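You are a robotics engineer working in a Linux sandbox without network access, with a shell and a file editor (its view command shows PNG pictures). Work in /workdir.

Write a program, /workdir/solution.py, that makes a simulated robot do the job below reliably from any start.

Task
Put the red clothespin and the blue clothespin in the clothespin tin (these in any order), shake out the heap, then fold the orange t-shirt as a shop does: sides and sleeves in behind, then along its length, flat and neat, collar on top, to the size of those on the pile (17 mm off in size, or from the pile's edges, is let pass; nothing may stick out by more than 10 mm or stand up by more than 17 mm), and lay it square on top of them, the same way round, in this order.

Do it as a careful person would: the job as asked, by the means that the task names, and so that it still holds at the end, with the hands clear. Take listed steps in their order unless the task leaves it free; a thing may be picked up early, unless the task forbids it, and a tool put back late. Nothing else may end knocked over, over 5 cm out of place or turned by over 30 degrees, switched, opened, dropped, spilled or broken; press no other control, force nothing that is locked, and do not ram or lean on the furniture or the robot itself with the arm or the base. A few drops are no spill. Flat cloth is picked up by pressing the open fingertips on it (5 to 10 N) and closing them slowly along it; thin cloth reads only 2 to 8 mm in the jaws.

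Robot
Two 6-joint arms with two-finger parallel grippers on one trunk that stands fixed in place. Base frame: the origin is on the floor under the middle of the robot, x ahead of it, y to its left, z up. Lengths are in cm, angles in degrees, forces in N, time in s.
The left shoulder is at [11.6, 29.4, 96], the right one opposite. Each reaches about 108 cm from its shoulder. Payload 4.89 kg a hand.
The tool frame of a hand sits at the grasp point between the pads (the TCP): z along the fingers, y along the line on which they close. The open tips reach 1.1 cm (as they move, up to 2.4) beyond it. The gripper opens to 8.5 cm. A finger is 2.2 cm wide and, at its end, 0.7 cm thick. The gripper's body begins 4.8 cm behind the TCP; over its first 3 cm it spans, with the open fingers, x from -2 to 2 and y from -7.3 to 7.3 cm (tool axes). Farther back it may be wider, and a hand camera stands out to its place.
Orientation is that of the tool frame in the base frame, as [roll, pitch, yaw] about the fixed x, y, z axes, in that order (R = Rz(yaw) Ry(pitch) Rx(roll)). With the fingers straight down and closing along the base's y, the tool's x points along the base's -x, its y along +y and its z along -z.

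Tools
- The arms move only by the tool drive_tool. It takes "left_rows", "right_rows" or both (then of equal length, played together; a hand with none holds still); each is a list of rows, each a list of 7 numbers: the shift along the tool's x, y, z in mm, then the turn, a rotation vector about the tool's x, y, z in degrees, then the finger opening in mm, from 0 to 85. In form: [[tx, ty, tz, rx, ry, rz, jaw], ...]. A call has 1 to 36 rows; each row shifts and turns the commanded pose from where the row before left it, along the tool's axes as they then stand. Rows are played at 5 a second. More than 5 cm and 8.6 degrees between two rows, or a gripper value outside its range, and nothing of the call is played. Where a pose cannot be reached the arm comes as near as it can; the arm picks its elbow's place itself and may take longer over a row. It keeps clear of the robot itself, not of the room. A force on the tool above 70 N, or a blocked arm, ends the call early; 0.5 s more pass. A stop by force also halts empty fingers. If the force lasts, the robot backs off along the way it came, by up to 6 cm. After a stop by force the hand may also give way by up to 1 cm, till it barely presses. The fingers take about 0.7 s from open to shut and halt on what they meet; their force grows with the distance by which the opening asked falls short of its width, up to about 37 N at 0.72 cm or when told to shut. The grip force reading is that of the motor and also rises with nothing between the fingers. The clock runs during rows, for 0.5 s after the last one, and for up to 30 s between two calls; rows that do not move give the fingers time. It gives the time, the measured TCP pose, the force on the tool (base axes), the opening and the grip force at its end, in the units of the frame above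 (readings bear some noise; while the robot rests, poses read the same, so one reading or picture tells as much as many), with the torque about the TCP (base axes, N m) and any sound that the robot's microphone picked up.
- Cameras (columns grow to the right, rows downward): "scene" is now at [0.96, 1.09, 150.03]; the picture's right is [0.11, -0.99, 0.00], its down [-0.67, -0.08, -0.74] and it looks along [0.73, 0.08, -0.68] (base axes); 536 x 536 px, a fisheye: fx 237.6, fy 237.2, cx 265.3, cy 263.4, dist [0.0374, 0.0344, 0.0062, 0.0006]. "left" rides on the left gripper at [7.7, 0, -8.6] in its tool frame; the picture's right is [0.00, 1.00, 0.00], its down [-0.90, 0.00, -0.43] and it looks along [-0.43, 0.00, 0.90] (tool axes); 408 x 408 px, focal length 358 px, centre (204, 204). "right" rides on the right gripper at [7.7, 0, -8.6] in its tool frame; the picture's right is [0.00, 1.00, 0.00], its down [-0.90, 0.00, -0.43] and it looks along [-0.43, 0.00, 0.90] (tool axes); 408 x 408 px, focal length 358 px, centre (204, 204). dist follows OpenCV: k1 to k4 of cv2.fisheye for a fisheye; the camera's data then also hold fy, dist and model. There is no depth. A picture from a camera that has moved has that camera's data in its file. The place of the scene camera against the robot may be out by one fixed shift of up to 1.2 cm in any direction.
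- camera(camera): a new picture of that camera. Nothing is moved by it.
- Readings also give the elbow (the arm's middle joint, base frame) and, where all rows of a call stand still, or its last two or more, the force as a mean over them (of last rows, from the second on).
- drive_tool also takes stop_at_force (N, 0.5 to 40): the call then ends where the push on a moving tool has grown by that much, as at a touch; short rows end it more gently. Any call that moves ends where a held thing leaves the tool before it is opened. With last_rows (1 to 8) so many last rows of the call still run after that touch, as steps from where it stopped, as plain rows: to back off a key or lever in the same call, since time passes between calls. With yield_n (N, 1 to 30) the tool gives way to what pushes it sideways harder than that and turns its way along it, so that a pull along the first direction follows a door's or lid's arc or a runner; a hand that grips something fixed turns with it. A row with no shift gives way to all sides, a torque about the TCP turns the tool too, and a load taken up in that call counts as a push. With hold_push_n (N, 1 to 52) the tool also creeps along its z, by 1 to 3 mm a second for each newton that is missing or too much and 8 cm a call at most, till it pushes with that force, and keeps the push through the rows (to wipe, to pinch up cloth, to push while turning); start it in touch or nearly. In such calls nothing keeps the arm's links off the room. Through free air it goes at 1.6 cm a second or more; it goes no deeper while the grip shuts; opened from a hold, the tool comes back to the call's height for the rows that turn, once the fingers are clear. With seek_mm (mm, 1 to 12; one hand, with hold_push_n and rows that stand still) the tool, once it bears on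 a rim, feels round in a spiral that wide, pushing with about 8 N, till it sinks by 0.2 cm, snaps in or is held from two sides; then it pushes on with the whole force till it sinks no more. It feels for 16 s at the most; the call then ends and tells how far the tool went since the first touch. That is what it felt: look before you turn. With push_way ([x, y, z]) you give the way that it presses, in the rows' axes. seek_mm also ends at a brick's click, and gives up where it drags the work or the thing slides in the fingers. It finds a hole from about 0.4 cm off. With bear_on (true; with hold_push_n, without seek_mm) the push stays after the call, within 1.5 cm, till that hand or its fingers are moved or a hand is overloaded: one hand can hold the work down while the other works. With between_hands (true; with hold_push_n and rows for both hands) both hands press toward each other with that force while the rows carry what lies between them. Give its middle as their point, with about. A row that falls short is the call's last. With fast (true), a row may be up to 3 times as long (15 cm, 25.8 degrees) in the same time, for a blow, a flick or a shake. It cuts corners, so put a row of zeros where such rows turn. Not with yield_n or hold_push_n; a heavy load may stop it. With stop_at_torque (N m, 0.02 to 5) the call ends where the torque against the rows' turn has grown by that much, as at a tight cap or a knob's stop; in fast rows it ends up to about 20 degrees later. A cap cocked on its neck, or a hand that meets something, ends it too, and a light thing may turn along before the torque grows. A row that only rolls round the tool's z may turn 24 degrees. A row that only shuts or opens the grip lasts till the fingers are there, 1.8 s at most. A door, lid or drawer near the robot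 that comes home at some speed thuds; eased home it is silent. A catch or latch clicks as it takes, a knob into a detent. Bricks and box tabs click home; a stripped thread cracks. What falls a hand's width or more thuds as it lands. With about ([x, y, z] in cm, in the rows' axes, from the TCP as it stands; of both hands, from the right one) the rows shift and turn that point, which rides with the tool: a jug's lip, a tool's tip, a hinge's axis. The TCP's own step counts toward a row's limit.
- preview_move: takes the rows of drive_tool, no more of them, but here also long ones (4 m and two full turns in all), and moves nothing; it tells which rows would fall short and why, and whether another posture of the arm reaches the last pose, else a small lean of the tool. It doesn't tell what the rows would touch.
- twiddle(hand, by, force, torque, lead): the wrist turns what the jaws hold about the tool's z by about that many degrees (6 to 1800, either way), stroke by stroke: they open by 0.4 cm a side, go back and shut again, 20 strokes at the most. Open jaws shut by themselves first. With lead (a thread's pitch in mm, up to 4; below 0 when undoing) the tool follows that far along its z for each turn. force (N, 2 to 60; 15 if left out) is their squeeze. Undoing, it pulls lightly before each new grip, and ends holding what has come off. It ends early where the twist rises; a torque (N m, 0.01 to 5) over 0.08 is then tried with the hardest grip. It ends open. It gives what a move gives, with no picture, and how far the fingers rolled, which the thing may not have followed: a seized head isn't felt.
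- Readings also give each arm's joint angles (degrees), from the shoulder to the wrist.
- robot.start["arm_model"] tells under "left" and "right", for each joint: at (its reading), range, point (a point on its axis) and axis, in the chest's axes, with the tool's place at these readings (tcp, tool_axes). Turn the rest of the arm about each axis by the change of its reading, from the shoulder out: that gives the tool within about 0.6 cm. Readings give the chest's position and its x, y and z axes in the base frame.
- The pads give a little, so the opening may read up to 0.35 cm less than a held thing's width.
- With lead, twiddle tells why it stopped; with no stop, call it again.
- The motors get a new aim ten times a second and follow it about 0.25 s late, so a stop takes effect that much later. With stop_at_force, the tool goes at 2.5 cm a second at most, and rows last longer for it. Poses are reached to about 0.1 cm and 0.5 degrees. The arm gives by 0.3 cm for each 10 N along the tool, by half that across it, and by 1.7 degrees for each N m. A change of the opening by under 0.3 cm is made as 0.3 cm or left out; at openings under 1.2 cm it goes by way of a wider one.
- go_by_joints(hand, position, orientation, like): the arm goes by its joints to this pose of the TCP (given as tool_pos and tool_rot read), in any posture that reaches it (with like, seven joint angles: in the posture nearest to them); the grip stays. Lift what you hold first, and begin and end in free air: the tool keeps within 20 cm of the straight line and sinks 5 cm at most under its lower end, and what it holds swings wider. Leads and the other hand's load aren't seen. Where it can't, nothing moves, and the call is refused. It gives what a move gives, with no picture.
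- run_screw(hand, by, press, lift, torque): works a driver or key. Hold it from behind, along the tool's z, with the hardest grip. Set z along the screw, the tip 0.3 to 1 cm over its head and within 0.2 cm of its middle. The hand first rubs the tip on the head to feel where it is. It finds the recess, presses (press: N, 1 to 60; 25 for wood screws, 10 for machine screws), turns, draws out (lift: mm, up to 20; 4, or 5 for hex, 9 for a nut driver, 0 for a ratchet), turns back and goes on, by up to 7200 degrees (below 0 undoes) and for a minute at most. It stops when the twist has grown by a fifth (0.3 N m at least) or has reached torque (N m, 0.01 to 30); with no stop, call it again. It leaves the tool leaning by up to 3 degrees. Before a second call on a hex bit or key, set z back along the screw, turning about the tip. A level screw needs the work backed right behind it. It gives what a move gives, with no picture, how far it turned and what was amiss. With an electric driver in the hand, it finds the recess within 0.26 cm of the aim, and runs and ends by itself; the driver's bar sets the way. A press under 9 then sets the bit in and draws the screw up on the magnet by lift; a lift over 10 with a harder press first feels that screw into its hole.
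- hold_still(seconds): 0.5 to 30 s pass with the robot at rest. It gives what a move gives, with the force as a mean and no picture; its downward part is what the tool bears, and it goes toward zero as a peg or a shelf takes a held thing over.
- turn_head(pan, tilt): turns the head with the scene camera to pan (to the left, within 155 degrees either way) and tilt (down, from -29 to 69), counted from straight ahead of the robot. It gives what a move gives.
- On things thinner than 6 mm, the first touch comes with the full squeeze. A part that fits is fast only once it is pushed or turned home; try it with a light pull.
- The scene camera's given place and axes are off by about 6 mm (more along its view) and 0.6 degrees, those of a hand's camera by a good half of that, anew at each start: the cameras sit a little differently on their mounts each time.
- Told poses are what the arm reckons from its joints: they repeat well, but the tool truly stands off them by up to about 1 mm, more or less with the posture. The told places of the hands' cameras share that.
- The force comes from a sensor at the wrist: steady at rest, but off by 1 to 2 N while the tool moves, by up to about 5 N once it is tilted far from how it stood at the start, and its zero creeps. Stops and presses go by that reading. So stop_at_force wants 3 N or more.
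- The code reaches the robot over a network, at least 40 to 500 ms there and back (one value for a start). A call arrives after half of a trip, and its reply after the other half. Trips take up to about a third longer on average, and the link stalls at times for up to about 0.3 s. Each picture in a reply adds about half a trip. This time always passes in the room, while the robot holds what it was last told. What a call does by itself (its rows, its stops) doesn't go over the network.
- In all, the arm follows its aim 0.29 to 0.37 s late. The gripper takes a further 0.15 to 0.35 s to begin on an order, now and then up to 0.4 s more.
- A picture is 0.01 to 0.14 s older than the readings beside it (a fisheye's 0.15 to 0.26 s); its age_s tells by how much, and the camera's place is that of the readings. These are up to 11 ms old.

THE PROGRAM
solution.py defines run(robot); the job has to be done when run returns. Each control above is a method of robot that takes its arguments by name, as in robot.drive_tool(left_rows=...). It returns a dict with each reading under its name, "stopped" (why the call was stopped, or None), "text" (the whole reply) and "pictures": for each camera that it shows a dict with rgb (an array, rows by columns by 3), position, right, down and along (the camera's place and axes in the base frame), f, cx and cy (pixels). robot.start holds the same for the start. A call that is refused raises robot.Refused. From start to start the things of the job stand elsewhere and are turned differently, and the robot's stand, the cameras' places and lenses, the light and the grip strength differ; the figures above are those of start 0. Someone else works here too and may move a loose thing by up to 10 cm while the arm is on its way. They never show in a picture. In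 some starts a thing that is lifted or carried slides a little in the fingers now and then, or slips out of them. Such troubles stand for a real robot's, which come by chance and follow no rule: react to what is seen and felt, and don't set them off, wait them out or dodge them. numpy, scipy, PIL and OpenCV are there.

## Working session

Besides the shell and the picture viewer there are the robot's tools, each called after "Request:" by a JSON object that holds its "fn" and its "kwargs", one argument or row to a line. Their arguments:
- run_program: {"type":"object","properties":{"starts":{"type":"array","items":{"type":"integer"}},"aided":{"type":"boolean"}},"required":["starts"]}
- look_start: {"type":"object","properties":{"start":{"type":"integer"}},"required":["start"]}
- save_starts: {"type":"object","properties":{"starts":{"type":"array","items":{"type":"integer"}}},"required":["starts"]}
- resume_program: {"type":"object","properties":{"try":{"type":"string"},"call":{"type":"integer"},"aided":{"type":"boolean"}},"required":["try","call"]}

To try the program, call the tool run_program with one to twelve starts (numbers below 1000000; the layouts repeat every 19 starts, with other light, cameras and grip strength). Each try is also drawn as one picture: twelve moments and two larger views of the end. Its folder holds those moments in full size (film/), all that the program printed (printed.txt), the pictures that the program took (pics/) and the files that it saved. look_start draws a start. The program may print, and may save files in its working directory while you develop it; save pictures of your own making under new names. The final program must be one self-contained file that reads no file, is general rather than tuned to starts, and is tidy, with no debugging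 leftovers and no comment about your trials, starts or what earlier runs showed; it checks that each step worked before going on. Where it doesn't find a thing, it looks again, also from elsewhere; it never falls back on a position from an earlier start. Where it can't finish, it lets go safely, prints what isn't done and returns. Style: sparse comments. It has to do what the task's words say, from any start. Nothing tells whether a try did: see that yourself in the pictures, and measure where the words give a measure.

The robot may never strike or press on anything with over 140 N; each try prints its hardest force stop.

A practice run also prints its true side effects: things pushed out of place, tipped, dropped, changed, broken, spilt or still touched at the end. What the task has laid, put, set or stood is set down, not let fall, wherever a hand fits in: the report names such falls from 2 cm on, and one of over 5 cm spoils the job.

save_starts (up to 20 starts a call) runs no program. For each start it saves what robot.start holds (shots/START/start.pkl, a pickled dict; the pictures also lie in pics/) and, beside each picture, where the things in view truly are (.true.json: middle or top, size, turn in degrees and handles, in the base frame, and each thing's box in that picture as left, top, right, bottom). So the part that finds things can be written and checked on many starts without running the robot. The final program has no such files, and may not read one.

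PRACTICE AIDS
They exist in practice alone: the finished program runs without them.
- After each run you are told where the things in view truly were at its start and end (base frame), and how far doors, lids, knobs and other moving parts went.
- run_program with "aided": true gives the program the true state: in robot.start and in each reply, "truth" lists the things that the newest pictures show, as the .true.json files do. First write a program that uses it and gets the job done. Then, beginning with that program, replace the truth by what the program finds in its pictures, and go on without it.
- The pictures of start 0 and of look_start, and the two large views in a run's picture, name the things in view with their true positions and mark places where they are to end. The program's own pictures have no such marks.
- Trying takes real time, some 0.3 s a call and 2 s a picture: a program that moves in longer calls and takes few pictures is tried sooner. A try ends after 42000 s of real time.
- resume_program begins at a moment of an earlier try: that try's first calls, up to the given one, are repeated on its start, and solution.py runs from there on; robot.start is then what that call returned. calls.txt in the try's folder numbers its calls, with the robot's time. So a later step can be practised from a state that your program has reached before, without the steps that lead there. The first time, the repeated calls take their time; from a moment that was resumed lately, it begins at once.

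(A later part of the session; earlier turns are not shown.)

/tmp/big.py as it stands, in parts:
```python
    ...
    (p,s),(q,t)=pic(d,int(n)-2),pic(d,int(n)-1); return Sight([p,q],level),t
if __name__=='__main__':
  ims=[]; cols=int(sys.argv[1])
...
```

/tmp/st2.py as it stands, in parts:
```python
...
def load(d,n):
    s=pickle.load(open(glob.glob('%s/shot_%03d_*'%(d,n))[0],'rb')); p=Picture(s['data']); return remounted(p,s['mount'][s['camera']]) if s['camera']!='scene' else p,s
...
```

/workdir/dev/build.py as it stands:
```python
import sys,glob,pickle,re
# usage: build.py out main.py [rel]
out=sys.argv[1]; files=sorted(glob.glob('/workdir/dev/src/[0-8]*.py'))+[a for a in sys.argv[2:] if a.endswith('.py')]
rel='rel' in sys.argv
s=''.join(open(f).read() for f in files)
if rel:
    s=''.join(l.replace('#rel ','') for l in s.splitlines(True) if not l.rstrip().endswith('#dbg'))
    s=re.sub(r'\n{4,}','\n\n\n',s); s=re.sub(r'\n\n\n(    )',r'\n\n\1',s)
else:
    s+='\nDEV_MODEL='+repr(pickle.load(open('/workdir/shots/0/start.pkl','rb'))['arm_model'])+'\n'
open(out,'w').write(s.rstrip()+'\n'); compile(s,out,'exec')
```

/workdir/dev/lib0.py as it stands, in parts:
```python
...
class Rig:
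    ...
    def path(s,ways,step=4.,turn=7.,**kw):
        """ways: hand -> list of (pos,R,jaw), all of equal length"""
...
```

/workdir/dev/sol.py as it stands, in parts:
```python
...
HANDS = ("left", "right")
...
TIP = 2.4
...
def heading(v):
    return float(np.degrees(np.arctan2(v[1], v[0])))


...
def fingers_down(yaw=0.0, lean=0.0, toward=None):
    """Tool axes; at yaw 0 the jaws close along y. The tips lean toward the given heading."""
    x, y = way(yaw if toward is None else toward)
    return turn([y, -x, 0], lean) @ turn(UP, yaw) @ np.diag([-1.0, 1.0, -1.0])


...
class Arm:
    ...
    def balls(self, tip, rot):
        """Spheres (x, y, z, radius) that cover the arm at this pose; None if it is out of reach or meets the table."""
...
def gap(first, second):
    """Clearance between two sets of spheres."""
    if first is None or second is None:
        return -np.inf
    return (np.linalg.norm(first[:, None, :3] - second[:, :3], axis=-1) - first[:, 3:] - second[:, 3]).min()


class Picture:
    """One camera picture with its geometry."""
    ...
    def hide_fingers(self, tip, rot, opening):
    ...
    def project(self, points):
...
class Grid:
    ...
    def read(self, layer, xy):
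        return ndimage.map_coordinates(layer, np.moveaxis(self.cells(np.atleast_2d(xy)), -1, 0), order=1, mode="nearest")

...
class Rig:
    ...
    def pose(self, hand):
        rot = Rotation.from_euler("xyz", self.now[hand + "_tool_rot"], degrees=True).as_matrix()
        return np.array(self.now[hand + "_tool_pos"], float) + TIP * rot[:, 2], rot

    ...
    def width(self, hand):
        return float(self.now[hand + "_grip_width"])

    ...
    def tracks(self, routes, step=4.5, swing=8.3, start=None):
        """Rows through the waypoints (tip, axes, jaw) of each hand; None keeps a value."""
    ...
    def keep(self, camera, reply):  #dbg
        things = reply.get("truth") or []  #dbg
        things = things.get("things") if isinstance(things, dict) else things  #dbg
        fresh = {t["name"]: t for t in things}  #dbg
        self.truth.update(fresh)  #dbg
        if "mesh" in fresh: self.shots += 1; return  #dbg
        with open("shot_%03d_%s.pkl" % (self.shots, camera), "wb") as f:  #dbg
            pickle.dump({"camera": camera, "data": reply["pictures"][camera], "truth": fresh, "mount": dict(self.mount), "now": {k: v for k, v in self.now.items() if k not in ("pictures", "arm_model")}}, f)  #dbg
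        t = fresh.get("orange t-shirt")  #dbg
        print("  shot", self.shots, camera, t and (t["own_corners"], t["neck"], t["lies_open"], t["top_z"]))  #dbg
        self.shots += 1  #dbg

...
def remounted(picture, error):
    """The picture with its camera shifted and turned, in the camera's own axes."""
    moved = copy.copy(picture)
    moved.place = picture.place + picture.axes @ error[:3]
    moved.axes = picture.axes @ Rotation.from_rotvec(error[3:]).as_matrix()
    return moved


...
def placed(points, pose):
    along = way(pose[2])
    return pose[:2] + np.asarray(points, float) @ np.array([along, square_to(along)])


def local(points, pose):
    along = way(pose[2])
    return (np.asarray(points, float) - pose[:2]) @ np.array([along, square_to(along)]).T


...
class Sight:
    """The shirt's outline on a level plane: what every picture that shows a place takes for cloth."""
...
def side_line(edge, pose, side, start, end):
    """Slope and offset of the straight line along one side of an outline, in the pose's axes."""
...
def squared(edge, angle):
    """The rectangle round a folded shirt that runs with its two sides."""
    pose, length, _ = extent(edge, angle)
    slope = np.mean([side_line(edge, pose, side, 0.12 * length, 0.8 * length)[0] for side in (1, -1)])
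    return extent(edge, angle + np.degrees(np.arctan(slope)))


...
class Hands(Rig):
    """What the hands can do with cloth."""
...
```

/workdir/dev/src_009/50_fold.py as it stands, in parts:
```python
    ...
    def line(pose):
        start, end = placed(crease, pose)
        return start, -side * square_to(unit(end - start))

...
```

```bash
cd /workdir; python3 dev/build.py dev/sol.py; cat > /tmp/gp.py <<'E'
import sys,pickle,re,ast; sys.path.insert(0,'/workdir/dev')
from sol import *
class R: start=pickle.load(open('/workdir/shots/0/start.pkl','rb'))
h=Hands(R)
N=['upper','elbowoff','fore','wrist','bend','body','cam','knuck','fing']
def g(poses):
    a,b=[h.arms[x].balls(*poses[x]) for x in HANDS]
    if a is None or b is None: return 'none'
    d=np.linalg.norm(a[:,None,:3]-b[:,:3],axis=-1)-a[:,3:]-b[:,3]
    m=d.reshape(9,9,9,9).min((1,3))
    o=np.dstack(np.unravel_index(np.argsort(m,None),m.shape))[0][:3]
    return ' '.join('%s-%s %.1f'%(N[i],N[j],m[i,j]) for i,j in o)
def pose(line):
    m=re.findall(r'\[([-\d., ]+)\]',line.split(']',1)[1])
    return np.array(eval(m[0])),Rotation.from_euler('xyz',eval(m[1]),degrees=True).as_matrix()
for k in range(19,31):
    L=open(f'/workdir/runs/010_start{k}/log.txt').read().split('\n')
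    i=[n for n,l in enumerate(L) if l.startswith('LAY')][0]
    dr=[l for l in L[:i] if 'drive8' in l][-2:]
    poses=dict(zip(HANDS,map(pose,dr)))
    lay=ast.literal_eval(L[i][4:])
    routes={x:[(np.array(p),fingers_down(yaw,np.linalg.norm(ln),heading(ln))) for p,ln,yaw in lay[x]] for x in HANDS}
    tr=h.tracks(routes,4,8.3,poses)
    rows=[dict(zip(HANDS,[(a[0],a[1]),(b[0],b[1])])) for a,b in zip(tr['left'],tr['right'])]
    gs=[gap(*[h.arms[x].balls(*r[x]) for x in HANDS]) for r in rows]
    print(k,np.round(gs,1).tolist())
    j=int(np.argmin(gs)); print('   min at',j+1,g(rows[j]),'| row6',g(rows[5]))
    if k in(23,27):
        dr=[l for l in L[i:] if ' drive' in l]
        for n in range(0,8,2): print('   stop',g(dict(zip(HANDS,map(pose,dr[n:n+2])))))
E
python3 /tmp/gp.py
```

```text
19 [3.4, 6.0, 8.7, 9.3, 6.8, 9.4, 9.3, 9.3, 9.4, 9.6, 9.3, 9.2, 9.1, 9.2, 9.4, 9.3, 9.2, 9.2, 9.3, 9.5, 9.5, 9.5, 9.5, 9.4, 9.4, 9.3, 9.1, 8.9, 8.4]
   min at 1 bend-bend 3.4 wrist-bend 3.4 bend-body 3.7 | row6 fing-fing 9.4 elbowoff-wrist 9.8 elbowoff-bend 9.8
20 [3.8, 6.0, 8.0, 8.2, 8.4, 6.5, 8.3, 8.1, 8.0, 8.1, 8.3, 8.6, 8.3, 8.1, 7.9, 8.0, 8.1, 8.3, 8.6, 8.4, 8.2, 8.1, 8.1, 8.2, 8.3, 8.5, 8.5, 8.5, 8.6, 8.6, 8.5, 8.4, 8.2, 8.1, 7.8]
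   min at 1 bend-bend 3.8 wrist-bend 3.9 bend-body 4.3 | row6 elbowoff-bend 6.5 elbowoff-wrist 6.5 upper-bend 6.5
21 [3.1, 5.3, 7.6, 8.0, 8.2, 6.5, 8.1, 7.9, 7.9, 8.0, 8.1, 8.4, 8.1, 7.9, 7.8, 7.8, 7.9, 8.0, 8.3, 8.1, 7.9, 7.9, 7.9, 8.1, 8.3, 8.3, 8.3, 8.4, 8.3, 8.2, 8.1, 7.9, 7.7, 7.6]
   min at 1 bend-bend 3.1 wrist-bend 3.2 bend-body 3.5 | row6 elbowoff-bend 6.5 elbowoff-wrist 6.5 upper-bend 6.6
22 [3.0, 5.1, 7.2, 8.2, 8.4, 8.1, 8.4, 8.3, 8.3, 8.2, 8.3, 8.5, 8.3, 8.2, 8.2, 8.2, 8.3, 8.6, 8.4, 8.3, 8.3, 8.3, 8.5, 8.5, 8.5, 8.5, 8.4, 8.4, 8.4, 8.1, 7.9, 7.6]
   min at 1 bend-bend 3.0 wrist-bend 3.0 bend-body 3.3 | row6 elbowoff-bend 8.1 elbowoff-wrist 8.2 upper-bend 8.3
23 [3.9, 6.1, 8.4, 9.1, 8.0, 3.5, 7.5, 9.1, 9.0, 9.0, 9.2, 9.5, 9.2, 9.0, 8.9, 8.9, 9.0, 9.1, 9.4, 9.2, 9.0, 9.0, 9.0, 9.2, 9.4, 9.4, 9.4, 9.4, 9.4, 9.4, 9.3, 9.1, 8.8, 8.4]
   min at 6 elbowoff-wrist 3.5 elbowoff-bend 3.5 upper-bend 3.8 | row6 elbowoff-wrist 3.5 elbowoff-bend 3.5 upper-bend 3.8
   stop elbowoff-bend 9.3 fing-fing 9.3 elbowoff-wrist 9.5
   stop bend-body -0.5 wrist-body -0.4 bend-bend 0.3
   stop bend-body -0.4 wrist-body -0.3 bend-bend 0.4
   stop bend-body -0.4 wrist-body -0.3 bend-bend 0.4
24 [3.6, 6.3, 7.5, 7.8, 6.2, 7.8, 7.7, 7.7, 7.7, 7.9, 8.1, 7.9, 7.7, 7.6, 7.6, 7.8, 8.0, 7.8, 7.7, 7.7, 7.7, 7.9, 8.0, 8.0, 8.0, 8.0, 8.0, 7.9, 7.9, 7.6, 7.4, 7.2]
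   min at 1 bend-bend 3.6 wrist-bend 3.8 bend-body 4.1 | row6 fing-fing 7.8 body-fing 9.7 elbowoff-bend 10.1
25 [3.6, 5.7, 7.0, 7.2, 7.4, 4.6, 7.4, 7.2, 7.2, 7.2, 7.4, 7.6, 7.3, 7.2, 7.1, 7.1, 7.2, 7.3, 7.6, 7.3, 7.2, 7.2, 7.2, 7.3, 7.5, 7.5, 7.5, 7.5, 7.5, 7.4, 7.4, 7.1, 6.9, 6.7]
   min at 1 bend-bend 3.6 wrist-bend 3.8 bend-body 4.2 | row6 elbowoff-bend 4.6 elbowoff-wrist 4.6 upper-bend 5.1
26 [3.3, 5.3, 7.4, 8.2, 7.0, 3.8, 8.3, 8.2, 8.1, 8.2, 8.4, 8.7, 8.3, 8.1, 8.0, 8.0, 8.1, 8.3, 8.6, 8.4, 8.2, 8.2, 8.2, 8.4, 8.6, 8.6, 8.6, 8.5, 8.5, 8.5, 8.4, 8.2, 8.0, 7.8]
   min at 1 bend-bend 3.3 wrist-bend 3.4 bend-body 3.6 | row6 elbowoff-bend 3.8 elbowoff-wrist 3.9 upper-bend 4.3
27 [4.1, 6.2, 8.4, 8.8, 8.5, 4.5, 7.4, 8.9, 9.0, 9.1, 9.2, 9.0, 8.9, 8.8, 8.9, 9.1, 9.0, 8.9, 8.9, 9.0, 9.1, 9.1, 9.2, 9.2, 9.1, 9.0, 8.9, 8.8, 8.6, 8.3]
   min at 1 bend-bend 4.1 wrist-bend 4.1 bend-body 4.5 | row6 elbowoff-bend 4.5 elbowoff-wrist 4.6 upper-bend 4.7
   stop elbowoff-bend 4.6 elbowoff-wrist 4.7 upper-bend 4.7
   stop bend-bend 3.8 wrist-bend 3.9 bend-body 3.9
   stop bend-bend 4.0 wrist-bend 4.0 bend-body 4.1
   stop bend-bend 29.3 body-bend 30.3 bend-body 30.3
28 [3.2, 5.8, 6.8, 7.1, 7.4, 7.2, 7.1, 7.1, 7.2, 7.4, 7.2, 7.0, 7.0, 7.1, 7.3, 7.1, 7.0, 7.0, 7.1, 7.2, 7.2, 7.2, 7.3, 7.2, 7.2, 7.1, 6.9, 6.7, 6.4]
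   min at 1 bend-bend 3.2 wrist-bend 3.4 bend-body 3.9 | row6 fing-fing 7.2 body-fing 8.9 knuck-fing 9.4
29 [3.5, 5.5, 6.7, 6.9, 7.1, 4.5, 7.0, 6.9, 6.8, 6.8, 7.0, 7.2, 7.0, 6.8, 6.7, 6.7, 6.8, 7.0, 7.2, 7.0, 6.8, 6.8, 6.8, 7.0, 7.2, 7.2, 7.2, 7.2, 7.2, 7.1, 7.1, 6.8, 6.6, 6.4]
   min at 1 bend-bend 3.5 wrist-bend 3.7 bend-body 4.1 | row6 elbowoff-bend 4.5 elbowoff-wrist 4.6 upper-bend 5.0
30 [3.4, 5.4, 6.7, 6.9, 7.1, 5.1, 7.1, 7.0, 7.0, 7.0, 7.1, 7.3, 7.0, 6.9, 6.8, 6.9, 7.0, 7.3, 7.1, 7.0, 6.9, 7.0, 7.1, 7.2, 7.2, 7.2, 7.2, 7.2, 7.1, 7.1, 6.9, 6.7, 6.4]
   min at 1 bend-bend 3.4 wrist-bend 3.6 bend-body 4.0 | row6 elbowoff-bend 5.1 elbowoff-wrist 5.2 upper-bend 5.4
```

```bash
cd /workdir/runs; grep -h "^TRUTH" 010_start25/log.txt | cut -c1-900; tail -5 010_start25/printed.txt | cut -c1-600; cat > /tmp/tr.py <<'E'
import sys,re,ast; sys.path.insert(0,'/workdir/dev')
from sol import *
for d in sys.argv[1:]:
    L=open(f'/workdir/runs/{d}/log.txt').read().split('\n')
    for i,l in enumerate(L):
        if l.startswith('STACK') and '{' in l:
            t=ast.literal_eval(l[l.index('{'):])
            p=[x for x in L[:i] if x.startswith('PILE')][-1]; p=ast.literal_eval(p[p.index('{'):])
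            pose=np.r_[p['centre'][:2],p['yaw']+90]
            print(d,'size',t.get('size'),'yaw',t.get('yaw'),p['yaw'],'ctr',local(t['centre'][:2],pose).round(1),'top',t['top_z'],'neck',local(t['neck'][:2],pose).round(1),t['neck'][2],'own',[(*local(c[:2],pose).round(1).tolist(),c[2]) for c in t['own_corners']])
E
python3 /tmp/tr.py 010_start{19,20,21,22,24,25,26,28,29,30}; cat /tmp/fin.py; cat /tmp/pv.py
```

```text
TRUTH {'name': 'orange t-shirt', 'centre': [81.5, -17.7, 80.2], 'corners': [[73.4, -28.0, 80.0], [92.0, -25.9, 80.4], [90.9, -5.9, 79.0], [70.3, -11.2, 80.5]], 'top_z': 82.4, 'own_corners': [[92.9, -9.6, 80.6], [94.2, -18.4, 80.4], [84.2, -13.7, 79.7], [82.2, -20.6, 81.1]], 'lies_open': 0.29, 'neck': [90.9, -16.1, 80.6]}
010_start19 size None yaw None -104.0 ctr [-0.3  0.3] top 82.5 neck [10.3  2.1] 79.8 own [(9.5, 8.7, 78.6), (7.4, -4.6, 79.1), (1.7, 1.3, 79.5), (2.6, -3.2, 80.4)]
010_start20 size None yaw None -74.0 ctr [-0.8 -0.2] top 82.6 neck [9.5 0.5] 80.9 own [(9.6, 2.4, 80.4), (11.7, -3.5, 80.4), (1.2, 2.7, 80.3), (2.1, -4.3, 80.6)]
010_start21 size None yaw None -85.0 ctr [-0.5  0.3] top 82.3 neck [10.3  0.8] 79.4 own [(9.2, 4.8, 80.0), (9.9, -5.0, 79.9), (3.1, 3.9, 79.7), (0.7, -1.5, 80.3)]
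010_start22 size None yaw None -98.0 ctr [-0.7  0.7] top 81.8 neck [9.5 0.9] 81.4 own [(9.5, 5.7, 79.1), (10.8, 1.1, 79.7), (0.7, 2.8, 79.4), (1.5, -3.5, 80.4)]
010_start24 size None yaw None -90.0 ctr [-0.5  0.6] top 83.1 neck [9.2 2.1] 79.2 own [(7.2, 9.7, 77.9), (5.9, 3.1, 79.9), (1.8, 2.8, 80.2), (1.2, -2.6, 82.1)]
010_start25 size None yaw None -80.0 ctr [-0.9 -0.1] top 82.3 neck [ 8.6 -0.2] 80.6 own [(11.7, 5.8, 80.5), (11.5, -2.9, 80.4), (2.5, 3.3, 79.5), (-0.9, -3.1, 80.8)]
010_start26 size None yaw None -75.0 ctr [0.  0.1] top 82.3 neck [9.9 0.7] 81.9 own [(12.5, 6.3, 79.0), (8.9, 1.3, 80.6), (0.4, 1.9, 79.4), (2.5, -4.1, 81.5)]
010_start28 size None yaw None -101.0 ctr [-0.1  0.3] top 82.8 neck [9.7 0.6] 79.8 own [(6.9, 9.6, 77.6), (7.5, 0.8, 80.3), (2.6, 1.4, 80.2), (3.2, -3.7, 81.5)]
010_start29 size None yaw None -75.0 ctr [-0.9  0.5] top 82.5 neck [9.2 0.8] 79.8 own [(12.0, 9.7, 79.7), (8.9, -4.0, 80.1), (2.9, 3.6, 79.4), (-1.3, 0.7, 80.9)]
010_start30 size None yaw None -89.0 ctr [-1.5 -0.2] top 82.1 neck [8.3 1.6] 80.9 own [(10.6, 3.7, 79.2), (10.8, -4.9, 80.3), (-0.4, 1.1, 79.6), (-0.5, -4.0, 80.4)]
import sys,pickle,cv2,numpy as np,glob,re
ims=[]
for d in sys.argv[2:]:
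    log=open(d+'/log.txt').read(); m=re.findall(r'SIGHT (\d+) \d+ \w+ '+sys.argv[1],log)
    if not m: continue
    n=int(m[min(1,len(m)-1)] if sys.argv[1]=='stack' else m[-1]); f=glob.glob(d+'/shot_%03d_*.pkl'%(n-(1 if sys.argv[1]=='stack' else 2)))[0]
    im=np.ascontiguousarray(pickle.load(open(f,'rb'))['data']['rgb'][...,::-1]).astype(np.uint8); cv2.putText(im,d[-11:]+':%d'%n,(3,13),0,0.45,(0,255,255),1); ims.append(im[:380])
ims+=[ims[0]*0]*(-len(ims)%4)
cv2.imwrite('/tmp/o.png',np.vstack([np.hstack(ims[i:i+4]) for i in range(0,len(ims),4)]))
import sys,pickle,cv2,numpy as np,glob
sys.path.insert(0,'/workdir/dev')
ims=[]
for a in sys.argv[1:]:
    d,n=a.split(':'); f=glob.glob('/workdir/runs/%s/shot_%03d_*.pkl'%(d,int(n)))[0]
    s=pickle.load(open(f,'rb')); im=np.ascontiguousarray(s['data']['rgb'][...,::-1]).astype(np.uint8); im=cv2.resize(im,(408,408)); cv2.putText(im,a,(3,13),0,0.45,(0,255,255),1); ims.append(im)
ims+=[ims[0]*0]*(-len(ims)%4)
cv2.imwrite('/tmp/o.png',np.vstack([np.hstack(ims[i:i+4]) for i in range(0,len(ims),4)]))
```

```bash
cd /workdir/runs; cat > /tmp/seq.py <<'E'
# usage: seq.py TAG offsets(comma) dirs... : shots counted from the first shot after the last line starting with TAG
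import sys,re,pickle,glob,cv2,numpy as np
tag=sys.argv[1]; offs=[int(x) for x in sys.argv[2].split(',')]; S=int(sys.argv[3]); rows=[]
for d in sys.argv[4:]:
    L=open(f'/workdir/runs/{d}/log.txt').read().split('\n')
    I=[n for n,l in enumerate(L) if l.startswith(tag.split('#')[0])]
    if not I: continue
    i=I[int(tag.split('#')[1]) if '#' in tag else -1]
    n0=int([l for l in L[i:] if l.startswith('  shot')][0].split()[1]); ims=[]
    for o in offs:
        f=glob.glob('/workdir/runs/%s/shot_%03d_*.pkl'%(d,n0+o))
        if not f: ims.append(np.zeros((S,S,3),np.uint8)); continue
        s=pickle.load(open(f[0],'rb')); im=np.ascontiguousarray(s['data']['rgb'][...,::-1]).astype(np.uint8)
        if s['camera']=='scene':
            sys.path.insert(0,'/workdir/dev'); from sol import Picture
            u,v=Picture(s['data']).project(np.array([82,-15,82.])).astype(int); im=im[max(v-55,0):v+55,max(u-55,0):u+55]
        im=cv2.resize(im,(S,S),interpolation=cv2.INTER_AREA if s['camera']!='scene' else cv2.INTER_CUBIC); cv2.putText(im,'%s:%d'%(d[-7:],n0+o),(3,13),0,0.45,(0,255,255),1); ims.append(im)
    rows.append(np.hstack(ims))
cv2.imwrite('/tmp/o.png',np.vstack(rows))
E
python3 /tmp/seq.py LAY -8,0,1,2,3,4,5,6 240 010_start{22,24,26,28,21,25}
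```

```text
(no output)
```

View /tmp/o.png

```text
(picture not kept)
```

```bash
cd /workdir/runs; cat /tmp/big.py; cat > /tmp/ang.py <<'E'
import sys,re,ast,glob,pickle; sys.path.insert(0,'/workdir/dev')
from sol import *
src=open('/tmp/big.py').read()
def pic(d,n):
    s=pickle.load(open(glob.glob('/workdir/runs/%s/shot_%03d_*.pkl'%(d,n))[0],'rb')); c=s['camera']
    if c=='scene': return Picture(s['data'])
    p=remounted(Picture(s['data']),s['mount'][c]); rot=Rotation.from_euler('xyz',s['now'][c+'_tool_rot'],degrees=True).as_matrix()
    p.hide_fingers(np.array(s['now'][c+'_tool_pos'])+TIP*rot[:,2],rot,s['now'][c+'_grip_width']); p.truth=s['truth']; return p
def foldang(edge,pose):
    a,c=local(edge,pose).T; m=(np.abs(c)<7)&(a<5); s=stats.siegelslopes(a[m],c[m]); return -np.degrees(np.arctan(s[0])),s[1]
if __name__=='__main__':
  for d in sys.argv[1:]:
    log=open(f'/workdir/runs/{d}/log.txt').read()
    n=int(re.findall(r'SIGHT (\d+) \d+ \w+ length',log)[-1]); s0=Sight([pic(d,n-2),pic(d,n-1)],.5); st,sl,sw=squared(s0.edge,92)
    up=st[2]+np.degrees(np.mean([side_line(s0.edge,st,x,23,39)[0] for x in(1,-1)]))
    n=int(re.findall(r'SIGHT (\d+) \d+ \w+ packet',log)[-1]); s=Sight([pic(d,n-2),pic(d,n-1)],.9); p,l,w=squared(s.edge,st[2]); fa,fo=foldang(s.edge,p)
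    out='%s strip %.1f upper %.1f L%.1f | packet %.1f fold %+.1f L %.1f moved %+.1f'%(d[-2:],st[2],up,sl,p[2],fa,l,local(placed((l,0),p),st)[0]-sl)
    m=re.findall(r'SIGHT (\d+) \d+ \w+ stack',log)
    if m:
        n=int(m[0]); s=Sight([pic(d,n-2),pic(d,n-1)],5.5); pl=re.findall(r'PILE \[(.*?)\] (\S+)',log[:log.index('LAY {')])[-1]; pa=float(pl[1])
        q,l2,w2=squared(s.edge,pa); f2,_=foldang(s.edge,q)
        out+=' | laid %+.1f foldedge %+.1f sides %s  predicted %+.1f'%(q[2]-pa,q[2]-pa+f2,[round(np.degrees(side_line(s.edge,q,x,2,18)[0]),1) for x in(1,-1)],up-p[2]-fa)
    print(out)
E
python3 /tmp/ang.py 010_start{19..30}
```

```text
import sys,pickle,cv2,numpy as np,glob
sys.path.insert(0,'/workdir/dev')
from sol import *
def pic(d,n):
    f=glob.glob('/workdir/runs/%s/shot_%03d_*.pkl'%(d,n))[0]; s=pickle.load(open(f,'rb')); c=s['camera']
    if c=='scene': return Picture(s['data']),s
    p=remounted(Picture(s['data']),s['mount'][c]); now=s['now']
    rot=Rotation.from_euler('xyz',now[c+'_tool_rot'],degrees=True).as_matrix(); tip=np.array(now[c+'_tool_pos'])+TIP*rot[:,2]; p.hide_fingers(tip,rot,now[c+'_grip_width'])
    return p,s
def sight_of(a,level=0.3):
    d,n=a.split(':'); d=d if '_' in d else '009_start'+d
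    (p,s),(q,t)=pic(d,int(n)-2),pic(d,int(n)-1); return Sight([p,q],level),t
if __name__=='__main__':
  ims=[]; cols=int(sys.argv[1])
  for a in sys.argv[2:]:
    S,t=sight_of(a); im=np.clip((S.rgb-S.rgb[S.mask].mean(0))*2+(190,120,60),0,255).astype(np.uint8); im[~S.mask]=np.clip(S.rgb[~S.mask],0,255)
    im=cv2.resize(im,None,fx=1.5,fy=1.5); px=lambda xy: np.round(1.5*S.grid.cells(np.asarray(xy)[..., :2])[..., ::-1]).astype(np.int32)
    sc,pose=max(((s+8*(abs(wrap(p[2]-90))<25),p) for s,p in S.fits()),key=lambda f:f[0])
    for p in px(placed(SEAM,pose)): cv2.circle(im,tuple(map(int,p)),1,(0,255,0),-1)
    T=t['truth'].get('orange t-shirt')
    if T:
        for p in T['own_corners']+[T['neck']]: cv2.circle(im,tuple(map(int,px(p))),3,(0,255,255),-1)
    c=px(placed((22,0),pose)); im=np.pad(im,((200,200),(200,200),(0,0)))[c[1]+200-215:c[1]+200+215,c[0]+200-200:c[0]+200+200].copy()
    cv2.putText(im,'%s %s A%d s%d'%(a,pose.round().tolist(),S.area,sc),(3,13),0,0.45,(255,255,0),1); ims.append(im)
  ims+=[ims[0]*0]*(-len(ims)%cols)
  cv2.imwrite('/tmp/o.png',np.vstack([np.hstack(ims[i:i+cols]) for i in range(0,len(ims),cols)])[...,::-1])
19 strip 92.1 upper 92.7 L42.4 | packet 93.8 fold +0.1 L 20.6 moved +0.5 | laid +2.2 foldedge -4.9 sides [np.float64(3.9), np.float64(-5.1)]  predicted -1.2
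20 strip 91.6 upper 91.9 L43.3 | packet 91.0 fold -2.9 L 21.9 moved +2.5 | laid +2.9 foldedge +3.2 sides [np.float64(4.7), np.float64(-4.8)]  predicted +3.8
21 strip 92.5 upper 90.9 L43.0 | packet 89.6 fold +0.4 L 21.2 moved +1.6 | laid -0.6 foldedge -2.2 sides [np.float64(2.6), np.float64(-2.4)]  predicted +0.9
22 strip 92.7 upper 91.3 L43.4 | packet 94.4 fold -2.5 L 21.3 moved +1.5 | laid +5.3 foldedge +5.3 sides [np.float64(3.1), np.float64(-2.3)]  predicted -0.5
23 strip 91.9 upper 91.6 L42.9 | packet 90.1 fold -0.1 L 22.4 moved +3.3
24 strip 92.7 upper 91.2 L43.7 | packet 92.6 fold +1.0 L 19.2 moved -0.3 | laid +8.3 foldedge -0.9 sides [np.float64(2.2), np.float64(-1.2)]  predicted -2.4
25 strip 94.4 upper 92.9 L43.9 | packet 94.7 fold -4.7 L 23.0 moved +3.2 | laid -0.5 foldedge +1.1 sides [np.float64(4.5), np.float64(-5.0)]  predicted +2.9
26 strip 94.0 upper 91.3 L43.0 | packet 93.9 fold +2.5 L 20.9 moved +1.6 | laid +5.6 foldedge -3.1 sides [np.float64(-0.4), np.float64(0.9)]  predicted -5.1
27 strip 90.7 upper 91.3 L43.1 | packet 90.0 fold -0.0 L 22.3 moved +3.2
28 strip 95.4 upper 94.5 L44.0 | packet 94.6 fold -0.3 L 20.7 moved +1.0 | laid +4.9 foldedge -1.6 sides [np.float64(4.6), np.float64(-4.7)]  predicted +0.1
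29 strip 97.3 upper 94.1 L43.5 | packet 93.5 fold +4.6 L 22.8 moved +3.4 | laid +1.3 foldedge -2.4 sides [np.float64(6.5), np.float64(-6.7)]  predicted -3.9
30 strip 94.0 upper 93.2 L44.0 | packet 93.5 fold -0.8 L 22.8 moved +3.6 | laid +1.4 foldedge -1.6 sides [np.float64(3.6), np.float64(-3.0)]  predicted +0.5
```

```bash
cd /workdir/runs; for k in {19..30}; do echo "$k $(grep -h "^FAR EDGE\|^STRIP" 010_start$k/log.txt | sed 's/array//g; s/\([0-9]\.[0-9][0-9][0-9]\)[0-9]*/\1/g' | tr '\n' ' ')"; done; python3 /tmp/seq.py STRIP -2,0,1,2,3,4,5,6 240 010_start{19,20,22,24,28,29}
```

```text
19 FAR EDGE off [0.2, 1.4] [ 84.5 -11.2  90.3] STRIP [ 83.7 -11.4  92.1] 42.423 19.299 [([0.019, 8.812]), ([-0.013, -9.111])] 
20 FAR EDGE off [-1.0, -0.2] [ 83.9 -11.3  90.9] STRIP [ 84.3 -11.9  91.6] 43.315 18.506 [([0.03 , 8.075]), ([-0.028, -8.212])] 
21 FAR EDGE off [-1.4, 1.1] [ 83.5 -11.3  88.7] STRIP [ 84.9 -11.8  92.5] 43.047 19.156 [([0.026, 8.565]), ([-0.029, -8.135])] 
22 FAR EDGE off [-0.4, -0.3] [ 84.6 -11.4  91.9] STRIP [ 84.8 -12.1  92.7] 43.384 19.213 [([0.037, 8.415]), ([-0.045, -7.714])] 
23 FAR EDGE off [0.4, 1.0] [ 84.3 -11.3  91.2] STRIP [ 83.4 -11.6  91.9] 42.848 19.841 [([0.029, 8.708]), ([-0.033, -8.543])] 
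24 FAR EDGE off [-0.7, 0.5] [ 84.5 -12.   90.9] STRIP [ 85.  -12.9  92.7] 43.700 19.497 [([0.047, 8.146]), ([-0.048, -7.642])] 
25 FAR EDGE off [-2.8, 0.6] [ 83.2 -11.2  89.8] STRIP [ 85.8 -11.8  94.4] 43.942 19.207 [([0.05 , 7.744]), ([-0.051, -7.356])] 
26 FAR EDGE off [-0.4, -0.3] [ 84.7 -11.5  93. ] STRIP [ 85.2 -11.9  94. ] 43.023 19.204 [([0.043, 8.281]), ([-0.046, -7.859])] 
27 FAR EDGE off [-0.8, 0.3] [ 84.3 -11.2  90.4] STRIP [ 83.8 -11.8  90.7] 43.062 18.405 [([0.015, 8.34 ]), ([-0.013, -8.661])] 
28 FAR EDGE off [-1.0, 1.0] [ 85.3 -13.9  92.8] STRIP [ 86.1 -14.9  95.4] 43.990 19.058 [([0.043, 7.8  ]), ([-0.045, -7.601])] 
29 FAR EDGE off [-1.9, 0.7] [ 84.8 -12.7  92.4] STRIP [ 87.3 -13.5  97.3] 43.502 19.466 [([0.038, 8.429]), ([-0.046, -7.356])] 
30 FAR EDGE off [-1.5, 1.8] [ 83.9 -11.4  90. ] STRIP [ 84.9 -12.2  94. ] 44.037 18.087 [([0.022, 8.137]), ([-0.023, -7.834])] 
```

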